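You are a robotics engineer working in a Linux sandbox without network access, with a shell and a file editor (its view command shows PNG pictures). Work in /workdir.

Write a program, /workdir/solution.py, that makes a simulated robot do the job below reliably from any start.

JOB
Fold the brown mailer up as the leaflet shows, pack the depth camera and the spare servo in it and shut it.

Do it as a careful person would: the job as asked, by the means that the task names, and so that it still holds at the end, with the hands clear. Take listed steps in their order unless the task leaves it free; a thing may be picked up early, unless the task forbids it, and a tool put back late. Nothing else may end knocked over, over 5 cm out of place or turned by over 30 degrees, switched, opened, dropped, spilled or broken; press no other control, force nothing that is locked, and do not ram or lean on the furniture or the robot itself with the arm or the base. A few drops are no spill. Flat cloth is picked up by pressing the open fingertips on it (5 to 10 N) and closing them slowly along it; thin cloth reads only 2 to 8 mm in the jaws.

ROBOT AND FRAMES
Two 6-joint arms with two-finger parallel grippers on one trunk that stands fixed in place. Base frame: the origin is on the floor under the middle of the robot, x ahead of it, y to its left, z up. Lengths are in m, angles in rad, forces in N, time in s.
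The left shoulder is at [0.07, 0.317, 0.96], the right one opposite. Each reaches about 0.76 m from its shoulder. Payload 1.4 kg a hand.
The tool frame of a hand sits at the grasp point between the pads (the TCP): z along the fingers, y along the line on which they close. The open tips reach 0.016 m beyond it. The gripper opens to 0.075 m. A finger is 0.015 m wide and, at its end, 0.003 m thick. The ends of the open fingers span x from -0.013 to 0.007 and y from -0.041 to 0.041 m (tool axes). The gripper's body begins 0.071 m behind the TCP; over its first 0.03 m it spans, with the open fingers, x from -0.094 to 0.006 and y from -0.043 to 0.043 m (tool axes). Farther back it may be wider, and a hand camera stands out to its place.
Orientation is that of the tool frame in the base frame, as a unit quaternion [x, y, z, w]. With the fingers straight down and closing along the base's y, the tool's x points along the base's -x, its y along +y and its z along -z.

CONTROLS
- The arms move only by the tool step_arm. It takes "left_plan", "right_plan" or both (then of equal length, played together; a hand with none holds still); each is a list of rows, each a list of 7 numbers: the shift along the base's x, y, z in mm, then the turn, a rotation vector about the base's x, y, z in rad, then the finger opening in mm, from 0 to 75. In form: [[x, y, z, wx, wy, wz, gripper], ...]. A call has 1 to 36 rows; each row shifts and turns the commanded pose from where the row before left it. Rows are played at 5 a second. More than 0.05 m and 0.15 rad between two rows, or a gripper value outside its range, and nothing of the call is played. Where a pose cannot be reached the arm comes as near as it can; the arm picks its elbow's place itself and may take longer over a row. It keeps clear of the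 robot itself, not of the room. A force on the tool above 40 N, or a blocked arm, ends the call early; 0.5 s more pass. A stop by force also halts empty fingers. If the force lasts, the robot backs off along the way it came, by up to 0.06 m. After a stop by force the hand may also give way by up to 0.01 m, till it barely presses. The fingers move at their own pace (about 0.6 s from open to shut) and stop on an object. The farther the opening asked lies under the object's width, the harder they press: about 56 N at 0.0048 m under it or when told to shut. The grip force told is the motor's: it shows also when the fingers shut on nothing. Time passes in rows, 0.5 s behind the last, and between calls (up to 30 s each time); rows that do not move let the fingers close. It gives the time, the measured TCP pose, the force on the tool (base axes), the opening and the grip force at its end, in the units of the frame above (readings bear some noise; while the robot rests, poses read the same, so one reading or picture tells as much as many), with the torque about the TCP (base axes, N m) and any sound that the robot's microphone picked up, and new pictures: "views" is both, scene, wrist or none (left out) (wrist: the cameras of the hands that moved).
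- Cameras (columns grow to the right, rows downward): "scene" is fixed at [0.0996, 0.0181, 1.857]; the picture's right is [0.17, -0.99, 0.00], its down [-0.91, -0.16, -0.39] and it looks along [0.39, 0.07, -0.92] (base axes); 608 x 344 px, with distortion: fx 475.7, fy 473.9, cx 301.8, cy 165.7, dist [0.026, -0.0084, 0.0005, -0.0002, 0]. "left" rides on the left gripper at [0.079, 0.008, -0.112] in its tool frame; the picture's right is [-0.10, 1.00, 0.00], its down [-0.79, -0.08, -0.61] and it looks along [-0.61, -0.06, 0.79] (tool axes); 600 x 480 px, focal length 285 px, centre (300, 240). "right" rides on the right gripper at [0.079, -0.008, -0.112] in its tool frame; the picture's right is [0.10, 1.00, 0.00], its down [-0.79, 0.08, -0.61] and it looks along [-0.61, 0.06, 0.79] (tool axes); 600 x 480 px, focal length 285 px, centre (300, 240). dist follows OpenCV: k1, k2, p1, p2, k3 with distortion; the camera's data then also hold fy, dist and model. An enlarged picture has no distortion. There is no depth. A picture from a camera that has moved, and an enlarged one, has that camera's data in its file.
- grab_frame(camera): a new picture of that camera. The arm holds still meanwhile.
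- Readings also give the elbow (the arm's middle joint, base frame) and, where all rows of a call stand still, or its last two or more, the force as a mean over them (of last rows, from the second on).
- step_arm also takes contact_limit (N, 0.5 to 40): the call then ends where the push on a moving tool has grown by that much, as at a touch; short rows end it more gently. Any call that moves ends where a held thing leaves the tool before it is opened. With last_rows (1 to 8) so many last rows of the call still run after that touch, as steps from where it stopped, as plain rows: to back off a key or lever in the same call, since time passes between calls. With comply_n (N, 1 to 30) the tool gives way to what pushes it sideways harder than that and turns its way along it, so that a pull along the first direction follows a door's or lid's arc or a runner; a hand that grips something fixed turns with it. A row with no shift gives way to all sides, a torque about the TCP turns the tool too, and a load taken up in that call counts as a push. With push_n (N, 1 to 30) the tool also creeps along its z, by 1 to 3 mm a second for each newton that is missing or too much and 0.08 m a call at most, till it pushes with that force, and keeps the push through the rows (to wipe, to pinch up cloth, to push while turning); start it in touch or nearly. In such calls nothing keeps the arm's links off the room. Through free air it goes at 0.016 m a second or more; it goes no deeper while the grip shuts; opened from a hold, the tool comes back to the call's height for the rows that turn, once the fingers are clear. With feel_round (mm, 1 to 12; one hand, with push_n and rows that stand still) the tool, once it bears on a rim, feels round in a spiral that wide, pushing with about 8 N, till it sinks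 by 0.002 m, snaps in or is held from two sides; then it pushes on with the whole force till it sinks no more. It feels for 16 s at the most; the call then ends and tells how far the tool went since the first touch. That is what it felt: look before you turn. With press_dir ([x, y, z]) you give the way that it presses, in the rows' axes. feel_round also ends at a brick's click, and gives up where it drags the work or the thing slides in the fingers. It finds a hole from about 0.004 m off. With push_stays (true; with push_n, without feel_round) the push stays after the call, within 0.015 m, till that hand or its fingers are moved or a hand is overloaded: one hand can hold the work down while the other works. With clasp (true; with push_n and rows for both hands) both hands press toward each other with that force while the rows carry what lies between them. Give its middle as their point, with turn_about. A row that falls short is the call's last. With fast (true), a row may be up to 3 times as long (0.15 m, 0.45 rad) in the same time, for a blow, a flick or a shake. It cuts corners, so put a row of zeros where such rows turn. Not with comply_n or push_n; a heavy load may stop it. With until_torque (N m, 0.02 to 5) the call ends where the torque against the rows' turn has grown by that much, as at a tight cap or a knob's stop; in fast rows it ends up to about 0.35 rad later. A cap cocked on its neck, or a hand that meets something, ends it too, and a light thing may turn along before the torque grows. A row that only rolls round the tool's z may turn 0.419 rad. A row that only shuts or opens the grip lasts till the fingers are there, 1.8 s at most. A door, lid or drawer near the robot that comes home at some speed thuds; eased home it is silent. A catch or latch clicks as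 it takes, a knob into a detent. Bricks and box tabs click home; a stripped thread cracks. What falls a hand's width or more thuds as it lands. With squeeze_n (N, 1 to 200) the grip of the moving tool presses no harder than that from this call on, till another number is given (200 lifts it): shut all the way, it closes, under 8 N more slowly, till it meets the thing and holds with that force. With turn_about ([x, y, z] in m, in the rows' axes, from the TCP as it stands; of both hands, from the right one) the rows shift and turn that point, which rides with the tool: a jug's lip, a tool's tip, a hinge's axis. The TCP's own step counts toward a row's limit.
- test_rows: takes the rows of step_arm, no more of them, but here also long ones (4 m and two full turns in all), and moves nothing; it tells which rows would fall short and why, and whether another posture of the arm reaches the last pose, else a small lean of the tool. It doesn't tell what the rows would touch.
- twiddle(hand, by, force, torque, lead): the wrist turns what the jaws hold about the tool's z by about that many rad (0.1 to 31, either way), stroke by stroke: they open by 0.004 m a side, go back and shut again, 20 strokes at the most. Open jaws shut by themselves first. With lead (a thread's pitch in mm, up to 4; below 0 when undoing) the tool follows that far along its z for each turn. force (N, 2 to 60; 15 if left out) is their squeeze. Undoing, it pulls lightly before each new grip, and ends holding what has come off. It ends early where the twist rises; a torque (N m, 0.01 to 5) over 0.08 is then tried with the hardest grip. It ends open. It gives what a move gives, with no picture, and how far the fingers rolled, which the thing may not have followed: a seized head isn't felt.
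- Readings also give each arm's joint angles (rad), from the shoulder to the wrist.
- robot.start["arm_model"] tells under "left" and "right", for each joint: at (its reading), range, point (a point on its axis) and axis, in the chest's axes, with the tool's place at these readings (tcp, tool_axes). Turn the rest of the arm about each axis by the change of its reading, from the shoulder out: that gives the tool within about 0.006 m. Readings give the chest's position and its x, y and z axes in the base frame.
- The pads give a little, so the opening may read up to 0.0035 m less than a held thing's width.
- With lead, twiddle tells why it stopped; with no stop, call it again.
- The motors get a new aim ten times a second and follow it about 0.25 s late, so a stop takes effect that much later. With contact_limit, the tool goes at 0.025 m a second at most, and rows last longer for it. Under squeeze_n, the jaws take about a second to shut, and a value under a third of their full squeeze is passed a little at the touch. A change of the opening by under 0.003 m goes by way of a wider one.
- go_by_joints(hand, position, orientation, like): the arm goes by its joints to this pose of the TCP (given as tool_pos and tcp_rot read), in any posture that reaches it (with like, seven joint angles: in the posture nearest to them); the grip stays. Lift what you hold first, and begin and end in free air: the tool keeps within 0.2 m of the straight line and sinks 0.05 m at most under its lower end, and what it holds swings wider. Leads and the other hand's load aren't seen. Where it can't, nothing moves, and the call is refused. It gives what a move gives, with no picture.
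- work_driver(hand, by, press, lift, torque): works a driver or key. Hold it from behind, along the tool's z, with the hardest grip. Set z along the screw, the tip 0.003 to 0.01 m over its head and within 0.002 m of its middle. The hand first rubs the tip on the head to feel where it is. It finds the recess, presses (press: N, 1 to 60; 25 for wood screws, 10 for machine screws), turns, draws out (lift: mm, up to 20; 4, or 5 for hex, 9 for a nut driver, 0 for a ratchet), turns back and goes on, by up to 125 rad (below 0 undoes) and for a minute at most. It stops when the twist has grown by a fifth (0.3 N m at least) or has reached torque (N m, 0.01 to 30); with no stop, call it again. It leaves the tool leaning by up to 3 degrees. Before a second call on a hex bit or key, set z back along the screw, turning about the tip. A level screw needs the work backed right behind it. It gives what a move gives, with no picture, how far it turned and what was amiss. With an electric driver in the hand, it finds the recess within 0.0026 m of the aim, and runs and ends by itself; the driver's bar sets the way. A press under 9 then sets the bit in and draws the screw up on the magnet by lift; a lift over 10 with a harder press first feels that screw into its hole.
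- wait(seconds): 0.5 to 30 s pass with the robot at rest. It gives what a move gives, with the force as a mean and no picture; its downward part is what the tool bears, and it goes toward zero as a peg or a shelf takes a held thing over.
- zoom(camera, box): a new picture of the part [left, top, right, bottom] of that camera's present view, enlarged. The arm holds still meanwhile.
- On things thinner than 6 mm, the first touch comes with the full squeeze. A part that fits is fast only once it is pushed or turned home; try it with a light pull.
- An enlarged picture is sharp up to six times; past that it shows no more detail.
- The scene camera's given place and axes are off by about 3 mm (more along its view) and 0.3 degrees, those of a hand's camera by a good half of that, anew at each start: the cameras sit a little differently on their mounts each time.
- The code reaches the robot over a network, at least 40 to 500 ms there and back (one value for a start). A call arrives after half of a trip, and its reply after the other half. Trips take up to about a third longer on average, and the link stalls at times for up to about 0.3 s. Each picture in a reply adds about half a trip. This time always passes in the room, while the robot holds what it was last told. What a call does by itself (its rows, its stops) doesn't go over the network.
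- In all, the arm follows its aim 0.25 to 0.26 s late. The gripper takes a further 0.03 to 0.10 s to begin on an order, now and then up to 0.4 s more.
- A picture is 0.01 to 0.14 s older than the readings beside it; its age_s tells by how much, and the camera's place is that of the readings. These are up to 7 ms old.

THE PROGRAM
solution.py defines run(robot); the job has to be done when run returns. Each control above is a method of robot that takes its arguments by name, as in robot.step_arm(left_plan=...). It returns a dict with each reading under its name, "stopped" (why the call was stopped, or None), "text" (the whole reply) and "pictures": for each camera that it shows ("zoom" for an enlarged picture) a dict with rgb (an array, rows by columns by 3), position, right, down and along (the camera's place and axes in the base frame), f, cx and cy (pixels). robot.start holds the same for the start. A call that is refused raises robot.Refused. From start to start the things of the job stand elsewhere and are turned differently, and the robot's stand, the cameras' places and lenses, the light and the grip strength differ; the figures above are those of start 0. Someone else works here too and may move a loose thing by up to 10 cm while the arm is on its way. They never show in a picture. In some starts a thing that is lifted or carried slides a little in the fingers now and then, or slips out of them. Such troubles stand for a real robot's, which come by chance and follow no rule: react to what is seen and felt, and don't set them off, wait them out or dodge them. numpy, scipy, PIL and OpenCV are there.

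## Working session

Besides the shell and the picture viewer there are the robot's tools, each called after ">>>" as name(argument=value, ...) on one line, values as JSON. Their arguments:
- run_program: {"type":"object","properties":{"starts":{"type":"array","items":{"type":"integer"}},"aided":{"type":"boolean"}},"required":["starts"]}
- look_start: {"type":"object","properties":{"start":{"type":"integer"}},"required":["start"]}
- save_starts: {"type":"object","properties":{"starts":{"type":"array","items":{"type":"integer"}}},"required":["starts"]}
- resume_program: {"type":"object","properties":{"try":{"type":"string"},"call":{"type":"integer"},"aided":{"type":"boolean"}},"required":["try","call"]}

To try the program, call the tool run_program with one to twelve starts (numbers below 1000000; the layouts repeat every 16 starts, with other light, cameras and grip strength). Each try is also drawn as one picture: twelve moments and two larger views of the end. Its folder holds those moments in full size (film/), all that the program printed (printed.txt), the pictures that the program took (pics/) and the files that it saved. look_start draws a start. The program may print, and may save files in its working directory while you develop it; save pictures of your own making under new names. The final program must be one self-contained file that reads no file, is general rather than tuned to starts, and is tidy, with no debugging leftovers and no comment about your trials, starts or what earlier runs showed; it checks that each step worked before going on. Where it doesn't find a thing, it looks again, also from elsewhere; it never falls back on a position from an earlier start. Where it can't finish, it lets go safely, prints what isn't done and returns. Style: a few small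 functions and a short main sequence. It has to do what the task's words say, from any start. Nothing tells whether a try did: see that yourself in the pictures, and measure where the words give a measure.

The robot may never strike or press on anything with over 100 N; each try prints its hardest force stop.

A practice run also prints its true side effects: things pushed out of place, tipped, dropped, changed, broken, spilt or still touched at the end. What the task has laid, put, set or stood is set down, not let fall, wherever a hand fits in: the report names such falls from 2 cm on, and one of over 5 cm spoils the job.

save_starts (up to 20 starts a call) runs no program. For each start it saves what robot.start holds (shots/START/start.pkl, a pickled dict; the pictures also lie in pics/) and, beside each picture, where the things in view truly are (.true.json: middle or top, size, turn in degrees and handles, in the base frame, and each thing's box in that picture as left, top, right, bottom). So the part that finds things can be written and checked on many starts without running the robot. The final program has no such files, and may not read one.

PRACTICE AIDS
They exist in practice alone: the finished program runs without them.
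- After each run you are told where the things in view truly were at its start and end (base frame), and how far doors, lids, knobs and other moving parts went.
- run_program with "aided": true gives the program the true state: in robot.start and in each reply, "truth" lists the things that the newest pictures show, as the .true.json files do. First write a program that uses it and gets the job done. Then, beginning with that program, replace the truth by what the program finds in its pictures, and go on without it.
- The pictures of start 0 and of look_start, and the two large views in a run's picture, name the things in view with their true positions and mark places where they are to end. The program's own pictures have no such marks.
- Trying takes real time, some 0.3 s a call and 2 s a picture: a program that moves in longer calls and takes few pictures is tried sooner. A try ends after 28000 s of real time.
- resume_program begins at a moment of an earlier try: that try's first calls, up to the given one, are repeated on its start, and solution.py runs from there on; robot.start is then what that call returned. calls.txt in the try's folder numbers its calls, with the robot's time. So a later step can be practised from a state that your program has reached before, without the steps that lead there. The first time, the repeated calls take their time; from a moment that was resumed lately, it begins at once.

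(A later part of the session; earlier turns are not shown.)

```bash
cd /workdir && cat src/a_math.py src/b_arm.py src/c_model.py
```

```text
"""Folds the mailer, packs the depth camera and the servo, and shuts the lid.

Lengths are in mm and angles in degrees. Poses are 4 x 4 matrices.
"""
import re
from collections import namedtuple
from contextlib import suppress
from itertools import pairwise, product

import cv2
import numpy as np
from scipy.optimize import least_squares
from scipy.spatial import cKDTree
from scipy.spatial.transform import Rotation

X, Y, Z = np.eye(3)
inv = np.linalg.inv
norm = np.linalg.norm


class Failed(Exception):
    """A step could not be done."""


# ---------------------------------------------------------------- geometry

def sin(degrees):
    return np.sin(np.radians(degrees))


def cos(degrees):
    return np.cos(np.radians(degrees))


def heading(vector):
    return np.degrees(np.arctan2(vector[1], vector[0]))


def wrap(degrees, period=360):
    return (degrees + period / 2) % period - period / 2


def unit(vector):
    vector = np.asarray(vector, float)
    return vector / (norm(vector, axis=-1, keepdims=True) + 1e-12)


def pose(place=(0, 0, 0), rotation=np.eye(3)):
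    result = np.eye(4)
    result[:3, :3], result[:3, 3] = rotation, place
    return result


def rotation(vector):
    """The rotation matrix of a rotation vector in degrees."""
    return cv2.Rodrigues(np.radians(np.asarray(vector, float)))[0]


def turn(axis, degrees, about=(0, 0, 0)):
    matrix = rotation(unit(axis) * degrees)
    return pose(about - matrix @ about, matrix)


def nudge(six):
    """The pose made of three shifts and a rotation vector."""
    return pose(six[:3], rotation(six[3:]))


def difference(to, start):
    """The shift and the rotation vector that lead from one pose to another."""
    spin = Rotation.from_matrix(to[:3, :3] @ start[:3, :3].T).as_rotvec(degrees=True)
    return np.r_[to[:3, 3] - start[:3, 3], spin]


def moved(start, six):
    """The reverse of difference."""
    return pose(start[:3, 3] + six[:3], rotation(six[3:]) @ start[:3, :3])


def apply(transform, points):
    return np.asarray(points, float) @ transform[:3, :3].T + transform[:3, 3]


def axes(z, x):
    """The rotation whose z axis is z and whose x axis lies nearest to x."""
    z = unit(z)
    x = unit(x - z * (z @ x))
    return np.c_[x, np.cross(z, x), z]


# ---------------------------------------------------------------- arms

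TIP = np.array([1.2, 0, 16])
WRIST = np.array([-44, 0, -166])
CAMERA_BACK = np.array([98, 0, -135])
WRIST_LINK = 74
FULL_STRETCH = 508
JOINTS = [0, 1, 3, 4, 5, 6]
LINK_MASSES = (1.3, 0.9, 0.45, 0.35, 0.6)
SAG_PER_NM = np.array([0, 0.07, 0.13, 0.35, 0.35, 0])
GIVE_PER_NM = np.array([0.17, 0.17, 0.17, 2.1, 3.2, 5.7])
# Usual size of an arm's errors: joint zeros, camera mount, arm mount.
ERROR_SPREAD = np.array([1, 1, 1, 2, 2, 2, 2, 1.5, 2, 0.2, 0.2, 0.2, 12, 12, 4, 0.6, 0.6, 0.6])


class Arm:
    """One arm: the model that the robot reports, and that model's errors as learnt from pictures."""

    def __init__(self, start, name):
        model = start["arm_model"][name]
        chest = np.array(start["chest position"]) * 1000
        self.name, self.side = name, 1 if name == "right" else -1
        self.zero = np.degrees(model["at"])[JOINTS]
        self.range = np.degrees(model["range"])[JOINTS]
        self.points = np.array(model["point"])[JOINTS] * 1000 + chest
        self.axes = unit(np.array(model["axis"])[JOINTS])
        tool = np.array(model["tool_axes"])
        self.tool = pose(np.array(model["tcp"]) * 1000 + chest, axes(tool[2], tool[0]))
        self.error = np.zeros(len(ERROR_SPREAD))
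        self.read(start)
        self.mount = inv(self.reading) @ camera_pose(start["pictures"][name])
        self.resync()
        self.grip = float(np.clip(self.opening, 0, 75))

    def read(self, reply):
        self.reading = pose(np.array(reply[self.name + "_tool_pos"]) * 1000,
                            Rotation.from_quat(reply[self.name + "_tcp_rot"]).as_matrix())
        self.joints = self.solve(self.reading, np.degrees(reply[self.name + "_joint angles"])[JOINTS])
        self.force = np.array(reply.get(self.name + "_mean force", reply[self.name + "_wrist_force"]))
        self.opening = reply[self.name + "_opening"] * 1000

    def resync(self):
        """Take the measured pose as the commanded one, which is roughly so after a stop."""
        self.command, self.aim_joints, self.aim, self.anchored = self.reading, self.joints, self.pose, False

    def chain(self, joints):
        """The tool's pose and each joint's point and axis at these joint angles."""
        frame, points, directions = np.eye(4), [], []
        for point, axis, angle in zip(self.points, self.axes, joints - self.zero):
            points.append(apply(frame, point))
            directions.append(frame[:3, :3] @ axis)
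            frame = frame @ turn(axis, angle, point)
        return frame @ self.tool, np.array(points), np.array(directions)

    def solve(self, target, joints):
        """The joint angles, near the given ones, at which the model puts the tool at the target."""
        scale = np.r_[np.full(3, np.degrees(1 / 200)), np.ones(3)]
        for _ in range(40):
            tool, points, directions = self.chain(joints)
            miss = difference(target, tool) * scale
            if abs(miss).max() < 0.005:
                break
            jacobian = np.r_[np.cross(directions, tool[:3, 3] - points).T / 200, directions.T]
            step = np.linalg.solve(jacobian.T @ jacobian + 1e-3 * np.eye(6), jacobian.T @ miss)
            joints = joints + step * min(1, 25 / abs(step).max())
        return joints

    def stretch(self, tool):
        """How far from the shoulder the forearm has to end for the tool to be there."""
        wrist = apply(tool, WRIST) - (*self.points[0, :2], self.points[1, 2])
        outward = unit(wrist * (1, 1, 0))
        link = WRIST_LINK * unit(outward * (outward @ tool[:3, 2]) + Z * tool[2, 2])
        return norm(wrist - link - outward * norm(self.points[1, :2] - self.points[0, :2]))

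    def reaches(self, tool, spare=8):
        """Whether the arm gets there with room to spare, clear of the robot and of a wall at the table's end."""
        tool = inv(self.mounting(self.error)) @ tool
        joints = self.solve(tool, self.zero)
        tips, wrist, camera = apply(tool, (TIP, WRIST, CAMERA_BACK))
        return (self.stretch(tool) < FULL_STRETCH - spare and (camera[0] > 165 + spare or camera[2] > 900 + spare)
                and max(abs(wrist[1]) + 75, abs(camera[1]) + 20) < max(540 - spare, abs(tips[1]) + 110)
                and (abs(joints - self.range.mean(1)) < np.ptp(self.range, axis=1) / 2 - spare).all())

    def within_reach(self, tool):
        """The pose, leant about its tips as far as it takes for the arm to reach it."""
        tips = apply(tool, TIP)
        for _ in range(40):
            if self.stretch(tool) < FULL_STRETCH:
                break
            tool = turn(np.cross(tips - self.points[0], Z), 1, tips) @ tool
        return tool

    def within_range(self, joints):
        """The joint angles cut to their ranges; the tool's attitude yields, the place of its tips doesn't."""
        low, high = (self.range + (2, -2)).T
        tips = apply(self.chain(joints)[0], TIP)
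        for _ in range(5):
            if (joints > high).any() or (joints < low).any():
                joints = self.solve(tip_at(tips, self.chain(joints.clip(low, high))[0][:3, :3]), joints)
        return joints.clip(low, high)

    def sag(self, joints):
        """How far the joints give under the arm's weight, which the motors don't see."""
        tool, points, directions = self.chain(joints)
        centres = [points[1:3].mean(0), points[2:4].mean(0), points[4], points[5], apply(tool, (-44, 0, -90))]
        torque = np.zeros(6)
        for link, (centre, mass) in enumerate(zip(centres, LINK_MASSES), 2):
            torque[:link] += mass * 9.81e-3 * (np.cross(Z, centre - points) * directions).sum(1)[:link]
        return torque * SAG_PER_NM

    def mounting(self, error):
        return pose(self.points[0]) @ nudge(error[12:]) @ pose(-self.points[0])

    def true_pose(self, joints, error):
        return self.mounting(error) @ self.chain(joints + error[:6] + self.sag(joints))[0]

    def true_camera(self, joints, error):
        return self.true_pose(joints, error) @ moved(self.mount, error[6:12])

    @property
    def pose(self):
        return self.true_pose(self.joints, self.error)

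    def pushing(self, target, force, finger=0):
        """The aim at which the soft joints leave the tool at the target while its tips exert a force."""
        tool, points, directions = self.chain(self.solve(target, self.aim_joints))
        torque = np.cross(directions, apply(tool, TIP + finger * Y) - points) @ force / 1000
        give = torque * (GIVE_PER_NM + SAG_PER_NM)
        return moved(target, np.r_[np.radians(give) @ np.cross(directions, tool[:3, 3] - points), give @ directions])

    def row_to(self, target, grip):
        """The step_arm row that takes the true tool from its last aim to the target."""
        joints = self.solve(self.within_reach(inv(self.mounting(self.error)) @ target), self.aim_joints) - self.error[:6]
        joints = self.within_range(joints - self.sag(joints))
        for _ in range(30):
            command = self.chain(joints)[0]
            step = difference(command, self.command)
            if norm(step[:3]) < 49 and norm(step[3:]) < 8.5:
                break
            joints = 0.8 * joints + 0.2 * self.aim_joints
        self.command, self.aim_joints, self.aim, self.grip = command, joints, target, grip
        return [*map(float, step[:3]), *map(float, np.radians(step[3:])), float(grip)]


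class Rig:
    """Both arms, their cameras and what has been learnt with them."""

    def __init__(self, robot):
        self.robot = robot
        self.left, self.right = self.arms = Arm(robot.start, "left"), Arm(robot.start, "right")
        self.heard = ""
        self.surveys = []
        self.free_strip = (0, 0)
        self.box = None

    def arm(self, side):
        return self.right if side > 0 else self.left

    def move(self, paths, speed=30, spin=7, rest=0, **options):
        """Lead the arms along their paths, side by side.

        A path is a list of poses, each alone or paired with a finger opening.
        speed and spin are the largest shift and turn of a row; rest adds rows that stand still.
        """
        rows = {arm: [] for arm in paths}
        last = {arm: (arm.aim, arm.grip) for arm in paths}
        for index in range(max(map(len, paths.values()))):
            stops = {arm: path[min(index, len(path) - 1)] for arm, path in paths.items()}
            stops = {arm: stop if isinstance(stop, tuple) else (stop, last[arm][1]) for arm, stop in stops.items()}
            steps = {arm: difference(stops[arm][0], last[arm][0]) for arm in paths}
            count = max(int(max(norm(step[:3]) / speed, norm(step[3:]) / spin) + 0.999) or 1 for step in steps.values())
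            for arm, (start, grip) in last.items():
                rows[arm] += [(moved(start, steps[arm] * part), grip + (stops[arm][1] - grip) * part)
                              for part in np.arange(1, count + 1) / count]
            last = stops
        for arm in paths:
            rows[arm] += [last[arm]] * rest
        for first in range(0, max(map(len, rows.values())), 36):
            self.play({arm: rows[arm][first:first + 36] for arm in paths}, options)

    def play(self, rows, options):
        plans = {arm.name + "_plan": [arm.row_to(*row) for row in rows[arm]] for arm in rows}
        reply = self.robot.step_arm(**plans, **options)
        self.heard += " ".join(re.findall("heard: .*", reply["text"]))
        for arm in self.arms:
            arm.read(reply)
        if reply["stopped"] or "out of reach" in reply["text"]:
            for arm in self.arms:
                if arm in rows or f"({arm.name} hand)" in reply["text"]:
                    arm.resync()
            if not re.search("left the tool|from this posture; short by 0.0 m", reply["text"]):
                raise Failed(reply["stopped"] or "a pose is out of reach")
            done = max(int(re.search(r"row (\d+)", reply["text"])[1]) - 2, 1)
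            if all(path[done:] for path in rows.values()):
                self.move({arm: rows[arm][done:] for arm in rows}, **options)

    def anchor(self, arm):
        """Command the pose outright, so that the robot counts later rows from exactly there."""
        with suppress(self.robot.Refused):
            arm.read(self.robot.go_by_joints(
                hand=arm.name, position=(arm.command[:3, 3] / 1000).tolist(),
                orientation=Rotation.from_matrix(arm.command[:3, :3]).as_quat().tolist(),
                like=np.radians(np.insert(arm.aim_joints, 2, 0)).tolist()))
            arm.anchored = True

    def look(self, arm):
        if not arm.anchored:
            self.anchor(arm)
        picture = self.robot.grab_frame(camera=arm.name)["pictures"][arm.name]
        return View(picture, arm.true_camera(arm.joints, arm.error), arm.pose)


# ---------------------------------------------------------------- the mailer

TABLE = 740
CARD = 3


def die_cut():
    """The panels of the flat blank: parent, a point of the crease, the way away from it, outline.

    The origin is the middle of the floor panel; y leads to the lid and x to the right.
    Panels that come in pairs are named (name, side), with side -1 for left and 1 for right.
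    """
    def both(half):
        return half + [(-x, y) for x, y in half[::-1] if x]

    panels = {
        "floor": (None, None, None, both([(83.3, -51.5), (83.3, 51.5)])),
        "front": ("floor", -51.5 * Y, -Y, both([(0, -101), (6, -103), (10.5, -111.8), (80, -111.8), (80, -51.5)])),
        "back": ("floor", 51.5 * Y, Y, both([(80, 51.5), (80, 112.5)])),
        "lid": ("back", 112.5 * Y, Y, both([(72.5, 112.5), (72.5, 212.9)])),
        "flap": ("lid", 212.9 * Y, Y,
                 both([(67.2, 212.9), (67.2, 244), (66, 251.5), (61.3, 258.7), (54, 264), (45, 266)])),
    }
    ear = [(80, 54.5), (122.5, 54.5), (126.5, 58.5), (126.5, 94), (102, 108.5), (80, 110)]
    pairs = {
        "front ear": ("front", 80, [(x, -y) for x, y in ear[::-1]]),
        "back ear": ("back", 80, ear),
        "outer": ("floor", 83.3, [(83.3, -52.7), (144.2, -52.7), (144.2, 52.7), (83.3, 52.7)]),
        "top": ("outer", 144.2, [(144.2, -48.6), (151, -48.3), (151, 48.3), (144.2, 48.6)]),
        "inner": ("top", 151, [(151, -48.3), (209, -45.3), (209, -10), (212, -9), (212, 9), (209, 10),
                               (209, 45.3), (151, 48.3)]),
        "wing": ("lid", 71.7, [(72.5, 115), (80, 116), (87, 119), (97, 125), (107.5, 135), (116, 145.5),
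                               (123.3, 157), (123.3, 186.5), (72.5, 204.5)]),
    }
    for side in (-1, 1):
        for name, (parent, crease, outline) in pairs.items():
            panels[name, side] = (parent if parent in panels else (parent, side), side * crease * X, side * X,
                                  [(side * x, y) for x, y in outline][::side])
    return panels


PANELS = die_cut()
NAMES = list(PANELS)
CORNERS = {name: np.array([(x, y, CARD / 2) for x, y in panel[3]]) for name, panel in PANELS.items()}
MAP_ORIGIN = np.array([-220, -120])


def panel_maps():
    """For each panel a map of the flat blank, two pixels to the mm, that marks where it lies."""
    maps = np.zeros((len(PANELS), 800, 880), np.uint8)
    for image, (_, _, _, outline) in zip(maps, PANELS.values()):
        cv2.fillPoly(image, [np.round((np.array(outline) - MAP_ORIGIN) * 2).astype(np.int32)], 1)
    return maps.astype(bool)


def rim_points():
    """Points along all panels' outlines: the panel's number, the point, the way along the outline."""
    rim = []
    for number, (_, _, _, outline) in enumerate(PANELS.values()):
        corners = np.c_[outline, np.zeros(len(outline))]
        for start, end in zip(corners, np.roll(corners, -1, 0)):
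            length, along = norm(end - start), unit(end - start)
            if length > 11:
                rim += [(number, start + along * way, along)
                        for way in np.linspace(2.5, length - 2.5, int(length / 4))]
    return [np.array(column) for column in zip(*rim)]


PANEL_MAPS = panel_maps()
RIM_PANEL, RIM_POINT, RIM_ALONG = rim_points()
RIM_OUTWARD = np.cross(RIM_ALONG, Z)


class Mailer:
    """Where the mailer lies and how far each panel is folded."""

    def __init__(self, place, folds=()):
        self.pose = place
        self.folds = {**dict.fromkeys(NAMES[1:], 0.0), **dict(folds)}

    def folded(self, folds):
        return Mailer(self.pose, {**self.folds, **folds})

    def mirrored(self, side):
        """The mailer with the folds of the given side on its right."""
        return self.folded({(name[0], name[1] * side): fold for name, fold in self.folds.items() if type(name) is tuple})

    def place(self, tool, side=1):
        """A tool pose in the mailer's frame, meant for its right side, as it is in the room for the given side."""
        return self.pose @ np.diag([side, 1, 1, 1]) @ tool @ np.diag([1, side, 1, 1])

    def frames(self):
        """For each panel, the pose that takes points of the flat blank to where they are now."""
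        frames = {"floor": self.pose}
        for name in NAMES[1:]:
            parent, crease, away, _ = PANELS[name]
            frames[name] = frames[parent] @ turn((away[1], -away[0], 0), self.folds[name], crease + Z * CARD / 2)
        return frames

    def solids(self):
        """The corners of each panel."""
        return [apply(frame, CORNERS[name]) for name, frame in self.frames().items()]

    def middle(self):
        """The point on the table around which the card is spread."""
        return apply(self.pose, 40 * cos(self.folds["back"]) * Y)


def first_hit(frames, origin, rays, faces=(0, CARD)):
    """The number of the panel that each ray meets first, or -1, and how far along the ray that is."""
    start = np.einsum("pi,pij->pj", origin - frames[:, :3, 3], frames[:, :3, :3]).T[..., None]
    along = np.moveaxis(frames[:, :3, :3], 2, 0) @ rays.T
    distances = []
    for face in faces:
        distance = (face - start[2]) / (along[2] + 1e-12)
        column, row = (np.clip((start[axis] + along[axis] * distance - MAP_ORIGIN[axis]) * 2 + 0.5, 0, last).astype(int)
                       for axis, last in enumerate((879, 799)))
        met = PANEL_MAPS[np.arange(len(frames))[:, None], row, column] & (distance > 0)
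        distances.append(np.where(met, distance, np.inf))
    distances = np.min(distances, 0)
    nearest = distances.min(0)
    return np.where(nearest < np.inf, distances.argmin(0), -1), nearest
```

```bash
cd /workdir && cat src/d_vision.py src/e_hands.py
```

```text
# ---------------------------------------------------------------- seeing

def block(low, high):
    """The corners of a cuboid."""
    return np.array(list(product(*zip(low, high))), float)


FINGER = np.array([(9, 34, 19), (-7, 34, 19), (9, 43, 19), (-60, 34, -35), (9, 34, -70), (9, 62, -48), (9, 64, -74)])
OPEN_HAND = [FINGER, FINGER * (1, -1, 1), block((-90, -54, -110), (8, 54, -61))]


def camera_pose(picture):
    return pose(np.array(picture["position"]) * 1000, axes(picture["along"], np.array(picture["right"])))


def sample(image, pixels):
    pixels = pixels.astype(np.float32)
    return cv2.remap(image, pixels[..., 0], pixels[..., 1], cv2.INTER_LINEAR)


class View:
    """A picture from an open hand. warmth is about 1 on card, -1 on the table and 0 on grey."""

    def __init__(self, picture, place, tool):
        self.pose = place
        self.focal = np.array([picture["f"], picture.get("fy", picture["f"])])
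        self.centre = np.array([picture["cx"], picture["cy"]]) - 0.5
        self.bend = np.array(picture.get("dist", (0, 0)))[:2]
        self.rgb = cv2.GaussianBlur(picture["rgb"].astype(np.float32), (0, 0), 0.7)
        self.clear = 1 - self.mask([apply(tool, part) for part in OPEN_HAND])
        red, green, blue = cv2.split(cv2.GaussianBlur(self.rgb, (0, 0), 0.8))
        hue = (red - blue) / (red + blue + 20)
        cold = np.median(np.r_[hue[hue < -0.09], np.full(2000, -0.17)])
        warm = np.median(np.r_[hue[hue > cold + 0.27], np.full(2000, cold + 0.35)])
        self.warmth = (2 * (hue - cold) / min(warm - cold, 0.38) - 1).astype(np.float32)
        self.card = np.clip(3 * (self.warmth - 0.45), -1, 1) * self.clear
        self.purple = np.clip(10 * (red + blue - 2 * green) / (red + blue + 20) - 1.2, -1, 1) * self.clear
        self.light = green / np.median(np.r_[green[hue < -0.09], 130])
        dark = np.minimum(3 - 10 * self.light, 2.2 - 4 * self.warmth)
        self.foreign = np.maximum(np.maximum(2.2 - 4 * abs(self.warmth), dark).clip(-1, 1) * self.clear, self.purple)
        down, across = np.gradient(np.log(self.rgb[..., 0] + 20))
        self.grain = cv2.GaussianBlur(np.dstack([across ** 2 - down ** 2, 2 * across * down, self.clear]), (0, 0), 1.3)

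    def project(self, points, place=None):
        local = apply(inv(self.pose if place is None else place), points)
        flat = local[..., :2] / np.maximum(local[..., 2:], 10)
        square = np.minimum((flat ** 2).sum(-1, keepdims=True), 1)
        return flat * (1 + self.bend[0] * square + self.bend[1] * square ** 2) * self.focal + self.centre

    def rays(self, pixels):
        flat = (np.asarray(pixels, float) - self.centre) / self.focal
        square = np.minimum((flat ** 2).sum(-1, keepdims=True), 1)
        flat = flat / (1 + self.bend[0] * square + self.bend[1] * square ** 2)
        return unit(np.concatenate([flat, np.ones_like(square)], -1) @ self.pose[:3, :3].T)

    def on_table(self, pixels):
        rays, eye = self.rays(pixels), self.pose[:3, 3]
        return eye + rays * (TABLE - eye[2]) / np.minimum(rays[..., 2:], -0.01)

    def mask(self, solids, place=None):
        """The pixels that convex solids cover, each given by its corners."""
        mask = np.zeros(self.rgb.shape[:2], np.uint8)
        corners = np.round(self.project(np.concatenate(solids), place) * 8).astype(np.int32)
        for part in np.split(corners, np.cumsum([len(solid) for solid in solids[:-1]], dtype=int)):
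            cv2.fillConvexPoly(mask, cv2.convexHull(part), 1, shift=3)
        return mask

    def covered(self, layer, solids, place=None):
        mask = self.mask(solids, place)
        return cv2.mean(layer, mask)[0] * cv2.countNonZero(mask)

    def rim_support(self, frames):
        """How much of the panels' visible rims lies on edges in the picture, less how much doesn't, in pixels."""
        eye, own = self.pose[:3, 3], frames[RIM_PANEL]
        points = np.einsum("nij,nj->ni", own[:, :3, :3], RIM_POINT + Z * CARD / 2) + own[:, :3, 3]
        visible = first_hit(frames, eye, points - eye, [CARD / 2])[1] > 0.985
        pixel = self.project(points[visible])
        along = np.einsum("nij,nj->ni", own[visible, :3, :3], RIM_ALONG[visible])
        across, down = unit(self.project(points[visible] + along) - pixel).T
        straight, slant, clear = sample(self.grain, pixel[None])[0].T
        strength = np.sqrt(np.maximum(straight * (down ** 2 - across ** 2) - slant * 2 * across * down, 0))
        pairs = cKDTree(pixel).query_pairs(8, output_type="ndarray")
        overlap = 1 - norm(pixel[pairs[:, 0]] - pixel[pairs[:, 1]], axis=1) / 8
        crowd = 1 + np.bincount(pairs.ravel(), overlap.repeat(2), len(pixel))
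        return (8 * clear / crowd * (strength / (strength + 0.015) - 0.4)).sum()

    def misfit(self, layer, solids):
        """The share of pixels, just inside or just outside the solids' outline, that belie it."""
        mask = self.mask(solids)
        grown, shrunk = ([change(mask, np.ones((size, size))) for size in (5, 15)] for change in (cv2.dilate, cv2.erode))
        inside, outside = layer[shrunk[0] > shrunk[1]], layer[grown[1] > grown[0]]
        return max(((band < -0.5).sum() + 3) / (np.count_nonzero(band) + 3) for band in (inside, -outside))


def climb(score, steps, levels=4):
    """The highest score, and the change that gives it, found from no change in steps that halve."""
    change = np.zeros(len(steps[0]))
    best = score(change)
    for level in range(levels):
        before = None
        while best != before:
            before = best
            for step in np.r_[steps, -steps] / 2 ** level:
                while (value := score(change + step)) > best:
                    best, change = value, change + step
    return best, change


def slid(place, change):
    """A pose shifted over the table and turned about the vertical."""
    return moved(place, np.array([change[0], change[1], 0, 0, 0, change[2]]))


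def settle(score, places, step):
    """The pose with the highest score that can be reached from any of the places."""
    tries = [(*climb(lambda change: score(slid(place, change)), np.diag((step, step, 8))), place) for place in places]
    _, change, place = max(tries, key=lambda result: result[0])
    return slid(place, change)


class Outline:
    """Those points of the mailer's rims that have no card behind them, and where a picture has them."""

    def __init__(self, view, mailer, reach):
        self.view, eye = view, view.pose[:3, 3]
        frames = np.array(list(mailer.frames().values()))
        upper = np.array([apply(inv(frame), eye)[2] > CARD / 2 for frame in frames])
        self.panel, self.point = RIM_PANEL, RIM_POINT + np.outer(upper[RIM_PANEL], Z * CARD)
        pixel = view.project(self.places(frames))
        along = unit(view.project(self.places(frames, RIM_ALONG)) - pixel)
        normal = np.c_[along[:, 1], -along[:, 0]]
        normal *= np.sign(((view.project(self.places(frames, RIM_OUTWARD)) - pixel) * normal).sum(1))[:, None]
        other_face = view.project(self.places(frames, np.outer(1 - 2 * upper[RIM_PANEL], Z * CARD)))
        cut = np.clip(((other_face - pixel) * normal).sum(1), 0, 15)
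        offset, kept = self.search(pixel, normal, cut, reach)
        kept &= first_hit(frames, eye, view.rays(pixel - 3 * normal))[0] == self.panel
        kept &= first_hit(frames, eye, view.rays(pixel + (cut + 5)[:, None] * normal))[0] < 0
        self.panel, self.point, self.normal = self.panel[kept], self.point[kept], normal[kept]
        self.pixel = (pixel + normal * offset[:, None])[kept]

    def places(self, frames, offset=0):
        frames = frames[self.panel]
        return np.einsum("nij,nj->ni", frames[:, :3, :3], self.point + offset) + frames[:, :3, 3]

    def search(self, pixel, normal, cut, reach):
        """Along each normal, the step from card to the background or to the dark cut edge before it."""
        view, steps = self.view, np.arange(-reach - 1, reach + 1.1, 0.5)
        line = pixel[:, None] + normal[:, None] * steps[:, None]
        beyond = line + (cut + 4)[:, None, None] * normal[:, None]
        red, _, blue = np.moveaxis(sample(view.rgb, line), -1, 0)
        lit = sample(view.rgb, line - 2.5 * normal[:, None])[..., 0] > 1.25 * sample(view.rgb, beyond)[..., 0]
        fall = -np.where((cut[:, None] > 1.5) & lit, np.gradient(red, axis=1), np.gradient(1.5 * (red - blue), axis=1))
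        fits = (sample(view.card, line - 2.5 * normal[:, None]) > 0) & (sample(view.card, beyond) < -0.5)
        best = (fall * fits)[:, 1:-1].argmax(1) + 1
        before, peak, after = (fall[np.arange(len(best)), best + shift] for shift in (-1, 0, 1))
        fine = np.clip((before - after) / np.minimum(2 * (before - 2 * peak + after), -1e-6), -1, 1)
        return steps[best] + fine / 2, (peak > 3) & fits[np.arange(len(best)), best]

    def misses(self, frames, place=None):
        return ((self.view.project(self.places(frames), place) - self.pixel) * self.normal).sum(1)


def agreement(mailer, views):
    solids = mailer.solids()
    return sum(view.covered(view.card, solids) for view in views)


def seek(mailer, views, shift=0, spin=0):
    """The mailer moved to where it covers most card, sought from starts up to a shift and a spin away."""
    def score(place):
        return agreement(Mailer(place, mailer.folds), views)

    line = np.arange(-shift, shift + 1, 50)
    places = [slid(mailer.pose, change) for change in product(line, line, np.arange(-spin, spin + 1, 20))]
    return Mailer(settle(score, sorted(places, key=score)[-6:], 16), mailer.folds)


def evidence(mailer, views):
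    frames = np.array(list(mailer.frames().values()))
    return agreement(mailer, views) + 8 * sum(view.rim_support(frames) for view in views)


# Changes of a mailer that are hard to tell from none, and so have to be tried together.
JOINT_CHANGES = [{"y": 1, "back": 0.4}, {"y": 1, "back": 0.4, "front": -1}, {"y": 1, "back": 1, "lid": -1, "front": -1},
                 {"back": 1, "lid": -1.5}, {"lid": 1, "flap": -1.5},
                 {("top", 1): 2, ("inner", 1): -2}, {("top", -1): 2, ("inner", -1): -2}]


def refine(mailer, views, expected, doubtful):
    """The mailer with its pose and folds as the pictures have them; without clear evidence, folded as expected."""
    def score(trial):
        return evidence(trial, views) - 15 * sum(abs(trial.folds[name] - expected[name]) ** 0.5 for name in expected)

    def changed(change):
        return Mailer(mailer.pose @ slid(np.eye(4), change), mailer.folds).folded(
            {name: mailer.folds[name] + more for name, more in zip(loose[3:], change[3:])})

    for name in doubtful:
        mailer = max((mailer.folded({name: angle}) for angle in [mailer.folds[name], *range(-45, 126, 5)]), key=score)
    loose = ["x", "y", "yaw", *(name for name in NAMES[1:] if name in doubtful or name in NAMES[1:5] and expected["back"] > 30)]
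    steps = [[step.get(name, 0) for name in loose] for step in JOINT_CHANGES if set(step) <= set(loose)]
    return changed(climb(lambda change: score(changed(change)), 3 * np.array([*np.eye(len(loose)), *steps]), 3)[1])


def interpret(mailer, views, doubtful):
    """The mailer as the pictures show it, and how badly that fits them. The search widens till it fits well."""
    anything = NAMES[1:] if mailer.folds["back"] > 30 else NAMES[1:5]
    best = mailer, 1
    for shift, spin, names in ((0, 0, doubtful), (200, 180, doubtful), (0, 0, anything)):
        seen = seek(best[0], views, shift, spin)
        for scanned in ((), names, names):
            seen = refine(seen, views, mailer.folds, scanned)
        misfit = np.mean([view.misfit(view.card, seen.solids()) for view in views])
        best = min(best, (seen, misfit), key=lambda result: result[1])
        if misfit < 0.05:
            break
    return best


def locate_camera(view, blank):
    """Correct a view's pose by the blank's outline; give the matrix that weighs errors of that pose, or None."""
    start, solids, frames = view.pose, blank.solids(), np.array(list(blank.frames().values()))
    layer = np.where(view.foreign > 0, 0, view.card)
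    change = np.r_[0, 0, 0, climb(lambda spin: view.covered(layer, solids, moved(start, np.r_[0, 0, 0, spin]))
                                  - 10 * spin @ spin, 2 * np.eye(3), 3)[1]]
    for reach in (30, 15, 8, 5, 4):
        view.pose = moved(start, change)
        outline = Outline(view, blank, reach)
        if len(outline.panel) < 40:
            return None
        fit = least_squares(lambda six: np.r_[outline.misses(frames, moved(start, six)), six[:3] / 30, six[3:] / 10],
                            change, loss="cauchy", f_scale=reach / 8)
        change = fit.x
    view.pose = moved(start, change)
    covariance = inv(fit.jac.T @ fit.jac) + np.diag([0.5, 0.5, 0.5, 0.12, 0.12, 0.12]) ** 2
    return inv(np.linalg.cholesky(covariance)) if np.median(abs(fit.fun)) < 0.45 else None


def learn_errors(arms, surveys):
    """Fit the arms' errors, and where the blank lay in each survey, to all sightings of it.

    A sighting is an arm, its joint angles, its camera's pose relative to the blank and a weight matrix.
    Gives the blank's pose in the last survey, and how far each sighting in that survey is off.
    """
    def misses(values):
        errors, changes = values[:36].reshape(2, -1), values[36:].reshape(-1, 3)
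        return np.concatenate([*errors / ERROR_SPREAD] + [
            weight @ difference(arm.true_camera(joints, errors[arms.index(arm)]), slid(place, change) @ seen)
            for (place, sightings), change in zip(surveys, changes) for arm, joints, seen, weight in sightings])

    fit = least_squares(misses, np.r_[arms[0].error, arms[1].error, np.zeros(3 * len(surveys))],
                        x_scale="jac", loss="soft_l1", f_scale=2.5, ftol=1e-4)
    for arm, error in zip(arms, fit.x[:36].reshape(2, -1)):
        arm.error, arm.aim = error, arm.true_pose(arm.aim_joints, error)
    place, sightings = surveys[-1]
    return slid(place, fit.x[-3:]), norm(fit.fun.reshape(-1, 6)[-len(sightings):], axis=1)


def free_strip(views, blank):
    """How far ahead of the robot the table begins, and how far it is free from there."""
    marks = np.arange(150, 760, 5)
    places = np.array([[(x, y, TABLE) for y in range(-140, 141, 5)] for x in marks])
    bare = np.zeros(places.shape[:2])
    for view in views:
        free = (view.warmth < -0.5) | (cv2.dilate(view.mask(blank.solids()), np.ones((7, 7))) > 0)
        bare += sample(np.float32(2 * free - 1) * view.clear, view.project(places))
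    balance = np.cumsum((bare > 0).sum(1) - 3 * (bare < 0).sum(1))
    return marks[balance[marks < 450].argmin()], marks[marks > 450][balance[marks > 450].argmax()]


# ---------------------------------------------------------------- placing the hands

SIDES = (1, -1)


def facing(azimuth, tilt, roll=0):
    """Fingers tilted from straight down toward an azimuth. Without roll, the hand's camera trails."""
    ahead = np.array([cos(azimuth), sin(azimuth), 0])
    return axes(ahead * sin(tilt) - Z * cos(tilt), -ahead * cos(tilt) - Z * sin(tilt)) @ rotation(Z * roll)


def tip_at(place, attitude, finger=0):
    """The tool's pose with the middle of the tips, or a tip that far along the jaws' line, at a place."""
    return pose(place, attitude) @ pose(-TIP - finger * Y)


def touching(folds, panel, spot, attitude, gap=0):
    """The tool's pose with the shut fingertips on a panel's outer face, at a spot of the flat blank."""
    frame = Mailer(np.eye(4), folds).frames()[panel]
    corner = abs(frame[:3, 2] @ attitude) @ (5.2, 2, 0)
    return tip_at(apply(frame, (*spot, -corner - gap)), attitude)


def mirrored(tool, side):
    """A tool pose meant for the right side, as it is for the given side."""
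    return np.diag([side, 1, 1, 1]) @ tool @ np.diag([1, side, 1, 1])


def raised(tool, height):
    return pose(Z * height) @ tool


def drawn_back(tool, distance):
    return tool @ pose(-Z * distance)


def keyed(value, attitudes):
    """The attitude at a value, from a table of attitudes."""
    return facing(*(np.interp(value, list(attitudes), column) for column in zip(*attitudes.values())))


def on_panel(box, panel, angle, spot, attitude, gap=0, side=1):
    """The tool's pose on a panel folded to an angle. Paired panels are described for the right side."""
    right = (panel[0], 1) if isinstance(panel, tuple) else panel
    return box.place(touching({**box.mirrored(side).folds, right: angle}, right, spot, attitude, gap), side)


def lid_grasp(box, side):
    """The pose of the hand of that side where it grips the standing lid."""
    lid = Mailer(np.eye(4), box.folds).frames()["lid"]
    lean = rotation(X * max(0, 82 - box.folds["back"] - box.folds["lid"]))
    return box.pose @ mirrored(lid @ tip_at((56, 186, 1.5), lean @ axes((-sin(48), -cos(48), 0), X)), side)


def top_grasp(box, side, panel="lid"):
    """The pose of the hand of that side where it grips the flap, or the lid across the flap."""
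    spot, slant = ((24, 195, 1.5), 50) if panel == "lid" else ((22, 232, 1.5), 49)
    frame = Mailer(np.eye(4), box.folds).frames()[panel]
    return box.pose @ mirrored(frame @ tip_at(spot, axes((-sin(slant), -cos(slant), 0), X)), side)


def front_grasp(box, side, out=46):
    """The pose of the hand of that side where it grips the standing front wall, that far from its middle."""
    wall = Mailer(np.eye(4), box.folds).frames()["front"]
    return box.pose @ mirrored(wall @ tip_at((out, -90, 1.5), axes((-sin(33), cos(33), 0), X)), side)


def aside(arm):
    """Where a hand is out of the way and overlooks the middle of the table."""
    return tip_at((310, -arm.side * 270, TABLE + 240), facing(arm.side * 60, 22))


def beside(arm, box, offset=(0, -190, 195), azimuth=80, tilt=28, roll=0):
    """A pose beside the mailer, or as near to that as is within easy reach, described for the right hand."""
    mirror, foot = (1, arm.side, 1), np.r_[arm.points[0, :2], TABLE]
    way = (np.maximum(box.middle(), (360, -np.inf, 0)) - foot) * mirror
    swing = heading(way) - 43
    way = unit(way) * np.clip(norm(way), 400, 490) + rotation(Z * swing) @ offset
    return tip_at(foot + way * mirror, facing(arm.side * (azimuth + swing), tilt, arm.side * roll))


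# ---------------------------------------------------------------- small moves

def observe(rig, box, doubtful=()):
    """The mailer as both hands' cameras see it, starting from what is expected."""
    for offset in ((0, 0, 0), (-60, 0, 40), (30, 0, 60)):
        rig.move({arm: [(pose(offset) @ beside(arm, box), 75)] for arm in rig.arms}, rest=3)
        seen, misfit = interpret(box, [rig.look(arm) for arm in rig.arms], doubtful)
        if misfit < 0.15:
            rig.box = seen
            return seen
    raise Failed("the mailer can't be made out")


def hold_down(rig, arm, tool, force):
    rig.move({arm: [(drawn_back(tool, 95), 0), drawn_back(tool, 30), raised(tool, 5)]}, rest=1)
    rig.move({arm: [tool, arm.pushing(tool, -force * Z)]}, speed=5, rest=1)


def take(rig, arm, tool, opening=30, approach=70):
    rig.move({arm: [(drawn_back(tool, approach), opening)]}, rest=1)
    rig.move({arm: [drawn_back(tool, 12), tool]}, speed=20, rest=1)
    rig.move({arm: [(tool, 0)]}, rest=4)
    if not 1 < arm.opening < 8:
        raise Failed("the hand has missed the card")


def let_go(rig, arm, tool, opening=30, retreat=50):
    rig.move({arm: [tool, (tool, opening)]}, speed=5, rest=2)
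    rig.move({arm: [drawn_back(tool, retreat)]}, speed=20)


def insist(rig, arm, tool, rests=(1, 1, 15), along=None):
    """Make up for what the soft joints have given, if need be only along one way; then stay till the crease has set."""
    for rest in rests:
        lag = difference(tool, arm.pose)
        if along is not None:
            lag = np.r_[along * 1.3 * (along @ (apply(tool, TIP) - apply(arm.pose, TIP))), 0, 0, 0]
        rig.move({arm: [moved(arm.aim, lag * 6 / max(norm(lag[:3]), 6))]}, speed=4, rest=rest)


def carry(rig, arm, box, tool, goal):
    """Slide the gripped mailer to the goal."""
    way, grasp = difference(goal, box.pose), inv(box.pose) @ tool
    rig.move({arm: [raised(moved(box.pose, way * part) @ grasp, 5) for part in np.linspace(0, 1, 16)]}, speed=12)
    rig.move({arm: [goal @ grasp]}, speed=5)
    return Mailer(goal, box.folds)


def lower(rig, arm, tool):
    """Go slowly toward a pose, till the hand or what it holds bears on something."""
    with suppress(Failed):
        rig.move({arm: [tool]}, speed=3, rest=2, contact_limit=14)


def set_down(rig, arm, tool):
    lower(rig, arm, tool)
    rig.move({arm: [(arm.aim, min(arm.opening + 8, 75))]}, rest=3)


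def hover(rig, arm, tool, height):
    """Come to rest exactly over a pose. Gives the aim that leads straight down to it."""
    rig.move({arm: [raised(tool, height)]}, speed=10, rest=1)
    insist(rig, arm, raised(tool, height), [1])
    return raised(arm.aim, -height)


def back_off(rig):
    """Let go of whatever the hands hold or press on, and draw them out."""
    with suppress(Failed):
        rig.move({arm: [arm.pose] for arm in rig.arms}, speed=5, rest=3)
    for arm in sorted(rig.arms, key=lambda arm: 1 < arm.opening < 8):
        if arm.grip == 0 and arm.opening > 14:
            set_down(rig, arm, raised(arm.pose, TABLE + 7 - apply(arm.pose, TIP)[2]))
        with suppress(Failed):
            rig.move({arm: [(arm.pose, min(arm.opening + 20 * (1 < arm.opening < 25), 75))]}, speed=5, rest=3, squeeze_n=200)
        if arm.pose[2, 3] < TABLE + 205:
            with suppress(Failed):
                rig.move({arm: [drawn_back(arm.aim, 70), raised(drawn_back(arm.aim, 70), 30)]}, speed=12)
```

```bash
cd /workdir && cat src/f_items.py src/f_layout.py
```

```text
# ---------------------------------------------------------------- the things to pack

# An item's frame has x along the way that the hand faces it. It is gripped at hold, or up to slack nearer.
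# slot is its pose in the mailer; tilt is the hand's and site the mailer's while it is laid there.
Item = namedtuple("Item", "name side parts purple brass hold slack width slot tilt site")
SERVO = Item("servo", -1, [block((-18.5, -20, 0), (16.5, 20, 20)), block((7, -27, 1), (10, 27, 19))],
             [block((-9.5, -20, 19), (5.5, 20, 20))], [block((17, -12, 7), (22, -6, 13))],
             (-9, 0, 8), 0, 40, pose((-25, 31, CARD)) @ turn(Z, 90), 45, (410, 0, -95))
CAMERA = Item("depth camera", 1, [block((-45, -16, 0), (45, 16, 18))], [], [],
              (0, 0, 8), 30, 32, pose((13, -18, CARD + 1)) @ turn(Z, 180), 12, (438, 0, -130))
ITEMS = (SERVO, CAMERA)
SEARCH = ((390, 370), (400, 180), (230, 300), (600, 330), (580, 130), (520, 430), (720, 300), (330, 60), (220, 400))


def match(view, item, places):
    """The item's pose that fits the picture best, sought from the places, or None if even that fits badly."""
    def solids(place, parts=item.parts):
        return [apply(place, part) for part in parts]

    def score(place):
        return sum(weight * view.covered(layer, solids(place, parts)) for weight, layer, parts in cues if parts)

    around = [item.parts[0] + np.sign(item.parts[0]) * (9, 9, 0)]
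    cues = ((2, view.foreign, item.parts), (-1, view.foreign, around),
            (1, view.purple, item.purple), (5, view.card.clip(0), item.brass))
    place = settle(score, places, 8)
    place = settle(score, [slid(place, (0, 0, yaw)) for yaw in ((-5, 5, 175, 185) if item.purple else (-5, 5))], 4)
    inside = view.mask(solids(place)) > 0
    whole = (abs(view.project(solids(place)[0]) - view.centre) < view.centre).all() and view.clear[inside].mean() > 0.8
    boxed = place[2, 3] > TABLE + 1
    if not whole or view.misfit(view.foreign, solids(place)) > (0.4 if boxed else 0.25):
        return None
    purple, silver = (view.purple[inside] > 0).mean() > 0.08, np.percentile(view.light[inside], 75) > 0.75
    on_table = (view.warmth[view.mask(solids(place, around)) > inside] < -0.5).mean() > 0.45
    return place if (purple if item.purple else silver and not purple) and on_table != boxed else None


def spot(view, item):
    """The item's pose on the table, if the picture shows it."""
    patches = cv2.morphologyEx((view.foreign > 0).astype(np.uint8), cv2.MORPH_OPEN, np.ones((5, 5)))
    _, _, stats, centres = cv2.connectedComponentsWithStats(patches)
    for area, point in zip(stats[1:, cv2.CC_STAT_AREA], view.on_table(centres[1:])):
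        size = area * (apply(inv(view.pose), point)[2] / view.focal[0]) ** 2
        if 600 < size < 6500 and point[0] > 150 and norm(point[:2] - (60, -300 * item.side)) < 760:
            place = match(view, item, [pose(point) @ turn(Z, yaw) for yaw in range(0, 360, 45)])
            if place is not None:
                return place


def point_at(rig, side, point, distance=235, azimuth=None):
    """A view of a point on the table from the hand of that side. Far points aren't seen from close by."""
    arm = rig.arm(side)
    way = point[:2] - arm.points[0, :2]
    attitude = facing(heading(way) if azimuth is None else azimuth, np.interp(norm(way), (170, 300, 700), (-10, 8, 40)))
    tool = drawn_back(tip_at(point, attitude), np.interp(norm(way), (450, 700), (distance, 235)))
    rig.move({arm: [(tool, 75)], rig.arm(-side): [aside(rig.arm(-side))]}, rest=3)
    return rig.look(arm)


def find(rig, item):
    for x, y in SEARCH:
        place = spot(point_at(rig, item.side, np.array([x, -item.side * y, TABLE])), item)
        if place is not None and (place := match(point_at(rig, item.side, place[:3, 3], 125), item, [place])) is not None:
            backward = place[:3, 0] @ (place[:3, 3] - rig.arm(item.side).points[0]) < 0
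            return place @ turn(Z, 180) if backward and not item.purple else place
    raise Failed(f"the {item.name} is nowhere to be seen")


def check_grip(arm, item):
    if arm.opening < 14:
        raise Failed(f"the {item.name} is not in the hand")


def pick_up(rig, item, place, grasp):
    """Look at the item once more from close above, grip it and raise it a little."""
    arm = rig.arm(item.side)
    seen = match(point_at(rig, item.side, place[:3, 3], 125, heading(place @ -grasp[:, 0])), item, [place])
    if seen is None or seen[:, 0] @ place[:, 0] < cos(30) or not arm.reaches(seen @ grasp, 3):
        raise Failed(f"the {item.name} is no longer where it was")
    tool = seen @ grasp
    rig.move({arm: [(raised(tool, 45), item.width + 30)]}, rest=1)
    lower(rig, arm, hover(rig, arm, tool, 24))
    if arm.pose[2, 3] > tool[2, 3] + 7:
        raise Failed(f"the fingers don't get past the {item.name}")
    rig.move({arm: [(arm.aim, 0)]}, rest=4)
    rig.move({arm: [raised(tool, 16)]}, speed=6, rest=1)
    check_grip(arm, item)


def choose_grasp(arm, item, place, site):
    """The handiest grasp of the item within reach, and the tool's pose that sets it down at the site.

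    As a last resort the jaws come askew, and turn the item as they shut.
    """
    for skew, tilts, yaw in product((0, 25, -25), ((15, 7, 30, 45, 51), (-10, -25)), (0, -15, -30, -45, -52, -59, -66)):
        for tilt, azimuth in product(tilts, (0, 180)):
            hold = item.hold - X * cos(azimuth) * item.slack * (tilt > 50)
            grasp, end = tip_at(hold, facing(azimuth + skew, tilt)), site @ turn(Z, yaw) @ tip_at(hold, facing(azimuth, tilt))
            if arm.reaches(place @ grasp) and arm.reaches(end):
                return grasp, end
    raise Failed(f"the {item.name} is out of reach")


def parking_place(rig, item, place, box):
    """A patch of bare table at the item's end of it, away from the mailer."""
    x, y = max(rig.free_strip[0] + 85, 380), max(402, 295 - item.side * box.middle()[1])
    points = [np.array([x + ahead, -item.side * (y + out), TABLE]) for ahead in (0, 70, 140) for out in (0, -12)]
    view = point_at(rig, item.side, points[0])
    itself = view.mask([apply(place, item.parts[0] * (1.4, 1.8, 1))])
    taken = np.maximum(view.foreign, view.card).clip(0) * (1 - itself)
    for point in points:
        if view.covered(taken, [block(point - (60, 40, 0), point + (60, 40, 0))]) < 80:
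            return pose(point)
    raise Failed(f"there is no free place for the {item.name}")


def park(rig, item, place, box):
    """Carry the item, close over the table, to where it is out of the way and handy for packing."""
    arm = rig.arm(item.side)
    grasp, end = choose_grasp(arm, item, place, parking_place(rig, item, place, box))
    pick_up(rig, item, place, grasp)
    start = arm.aim
    way = np.r_[end[:2, 3] - start[:2, 3], heading(-end[:, 0]) - heading(-start[:, 0])]
    rig.move({arm: [slid(start, way * part) for part in np.linspace(0.125, 1, 8)]}, speed=20, spin=5, rest=1)
    check_grip(arm, item)
    set_down(rig, arm, end)
    rig.move({arm: [raised(end, 30), raised(end, 130)]}, speed=20)


def in_the_way(place, box):
    return abs(place[1, 3]) < 382 or norm(place[:3, 3] - box.middle()) < 260


def put_aside(rig, box, item):
    """Park the item if it is in the way. Tells whether it was found out of the way already."""
    place = find(rig, item)
    if in_the_way(place, box):
        park(rig, item, place, box)
    return not in_the_way(place, box)


def lies_inside(rig, box, item):
    arm = rig.arm(item.side)
    over = [box.place(tip_at((x, -46, 145), facing(180, 10)), item.side) for x in (130, 35)]
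    rig.move({arm: [(over[0], 75)], rig.arm(-item.side): [aside(rig.arm(-item.side))]})
    rig.move({arm: [over[1]]}, rest=3)
    place = match(rig.look(arm), item, [box.pose @ pose(item.slot[:3, 3]) @ turn(Z, yaw) for yaw in (0, 45, 90, 135)])
    rig.move({arm: [over[0]]})
    return place is not None and (abs(apply(inv(box.pose), place[:3, 3])[:2]) < (60, 38)).all()


def pack(rig, box, item):
    """Lay the item in the mailer. Tells whether it is seen there."""
    try:
        arm, place = rig.arm(item.side), find(rig, item)
    except Failed:
        return lies_inside(rig, box, item)
    grasp = tip_at(item.hold, facing(0, item.tilt))
    if in_the_way(place, box) or not arm.reaches(place @ grasp):
        park(rig, item, place, box)
        return False
    pick_up(rig, item, place, grasp)
    end = box.pose @ item.slot @ grasp
    above = raised(drawn_back(end, 20), 62)
    outside, rim = (pose(box.pose[:3, 0] * item.side * out) @ above for out in (200, 130))
    rig.move({arm: [raised(outside, -62), rim, above]}, speed=22, spin=5, rest=1)
    check_grip(arm, item)
    set_down(rig, arm, drawn_back(hover(rig, arm, drawn_back(end, 4), 24), -4))
    rig.move({arm: [raised(above, 25)]}, speed=12)
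    rig.move({arm: [raised(outside, 48)]})
    return lies_inside(rig, observe(rig, box), item)


# ---------------------------------------------------------------- laying the mailer out

# Viewpoints of the right hand: its place from the blank's middle; its azimuth, tilt and roll.
SURVEY = [((-40, -140, 180), 138, 0, 0), ((-50, -135, 70), 148, 30, 30), ((60, -190, 80), 90, 57, 40),
          ((0, -170, 190), 100, 45, 0), ((40, -130, 130), 20, 58, -60), ((-20, -135, 160), 50, 0, 90),
          ((-10, -90, 75), 50, 50, 90)]


def find_blank(rig):
    for ahead in (0, 80, -40):
        rig.move({arm: [(pose(ahead * X) @ aside(arm), 75)] for arm in rig.arms}, rest=3)
        views = [rig.look(arm) for arm in rig.arms]
        blank = seek(Mailer(pose((450, 50, TABLE))), views, 250, 180)
        if agreement(blank, views) > 0.5 * sum(view.covered(view.clear, blank.solids()) for view in views) > 5000:
            return blank
    raise Failed("the mailer is nowhere to be seen")


def survey(rig, blank):
    """Look at the flat blank from many sides, and learn from it how far the arms' readings are off."""
    for _ in range(3):
        sightings, views = [], []
        for viewpoint in SURVEY:
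            goals = {arm: beside(arm, blank, *viewpoint) for arm in rig.arms}
            arms = [arm for arm in goals if arm.reaches(goals[arm])]
            with suppress(Failed):
                rig.move({arm: [(goals[arm] if arm in arms else arm.aim, 75)] for arm in goals}, speed=40, rest=3)
            for arm in arms:
                view = rig.look(arm)
                if (weight := locate_camera(view, blank)) is not None:
                    sightings.append((arm, arm.joints, inv(blank.pose) @ view.pose, weight))
                    views.append(view)
        if min(sum(sighting[0] is arm for sighting in sightings) for arm in rig.arms) >= 3:
            place, misses = learn_errors(rig.arms, rig.surveys + [(blank.pose, sightings)])
            if np.percentile(misses, 80) < 5:
                for view in views:
                    view.pose = place @ inv(blank.pose) @ view.pose
                rig.surveys.append((place, sightings))
                near, far = free_strip(views, Mailer(place))
                rig.free_strip = max(near, rig.free_strip[0]), far
                return observe(rig, Mailer(place))
        blank = find_blank(rig)
    raise Failed("the views of the mailer don't agree")


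def drag(rig, blank, goal):
    """Press on the blank with both hands and slide it; with one, unturned, if the other doesn't reach it.

    Pressed down, the blank turns only while it slides, so a short way is lengthened by a detour.
    """
    middle = blank.middle() + CARD * Z + blank.pose[:3, 1] * min(blank.folds["front"], 14)
    shift = Mailer(goal).middle() - blank.middle()
    spin = np.clip(difference(goal, blank.pose)[5], -50, 50)
    spots = {arm: -arm.side * 92 * Y for arm in rig.arms}
    detour = Y * np.copysign(max(0, 55 - norm(shift) / 4), shift[1])

    def at(arm, part, height=0):
        way = middle + spots[arm] - arm.points[0]
        attitude = facing(heading(way) + 5 * arm.side, np.interp(norm(way[:2]), (490, 580), (13, 35)))
        centre = middle + shift * part + detour * (1 - abs(2 * part - 1))
        return tip_at(centre + rotation(Z * spin * (part - 0.5)) @ spots[arm] + Z * height, attitude)

    def sliding(arm, part, friction=0.65):
        course = unit(at(arm, part)[:3, 3] - at(arm, part - 0.01)[:3, 3])
        outward = max(0, course @ unit((middle + spots[arm] - arm.points[0]) * (1, 1, 0)))
        return arm.pushing(at(arm, part), 7 * (friction * (course - 0.65 * outward * Z) - Z))

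    if any(norm((middle + spots[arm] - arm.points[0])[:2]) > 490 for arm in spots):
        spots, spin = {rig.arm(-middle[1]): 40 * unit(shift)}, 0
    idle = {arm: [aside(arm)] for arm in rig.arms}
    rig.move(idle | {arm: [(at(arm, 0, 50), 0), at(arm, 0, 7)] for arm in spots}, rest=1)
    rig.move({arm: [sliding(arm, 0, 0)] for arm in spots}, speed=3, rest=1)
    rig.move({arm: [sliding(arm, part) for part in np.linspace(0.1, 1, 10)] for arm in spots}, speed=12)
    rig.move({arm: [at(arm, 1), at(arm, 1, 4), at(arm, 1, 60)] for arm in spots})
    return Mailer(pose(shift) @ turn(Z, spin, middle) @ blank.pose, blank.folds)


def shift_by_hand(rig, box, goal):
    """Grip the standing lid, or what its folded wings and flap leave free of it, and carry the mailer to the goal."""
    side = 1 if goal[0, 0] + box.pose[0, 0] < 0 else -1
    grasp = (top_grasp if box.folds["wing", side] > 30 else lid_grasp)(box, side)
    if box.folds["flap"] > 45:
        side, grasp = -1, top_grasp(box, -1, "flap")
    take(rig, rig.arm(side), grasp, 50)
    carry(rig, rig.arm(side), box, grasp, goal)
    let_go(rig, rig.arm(side), goal @ inv(box.pose) @ grasp, 50, 70)
    return Mailer(goal, box.folds)


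def bring(rig, box, goal):
    """Bring the mailer to the goal, unless it is near enough."""
    for _ in range(10):
        way, flat = difference(goal, box.pose), box.folds["back"] < 30
        if norm(way[:3]) < (14 if flat else 28) and abs(way[5]) < (6 if flat else 10):
            return box
        box = observe(rig, (drag if flat else shift_by_hand)(rig, box, goal))
    raise Failed("the mailer doesn't get to its place")
```

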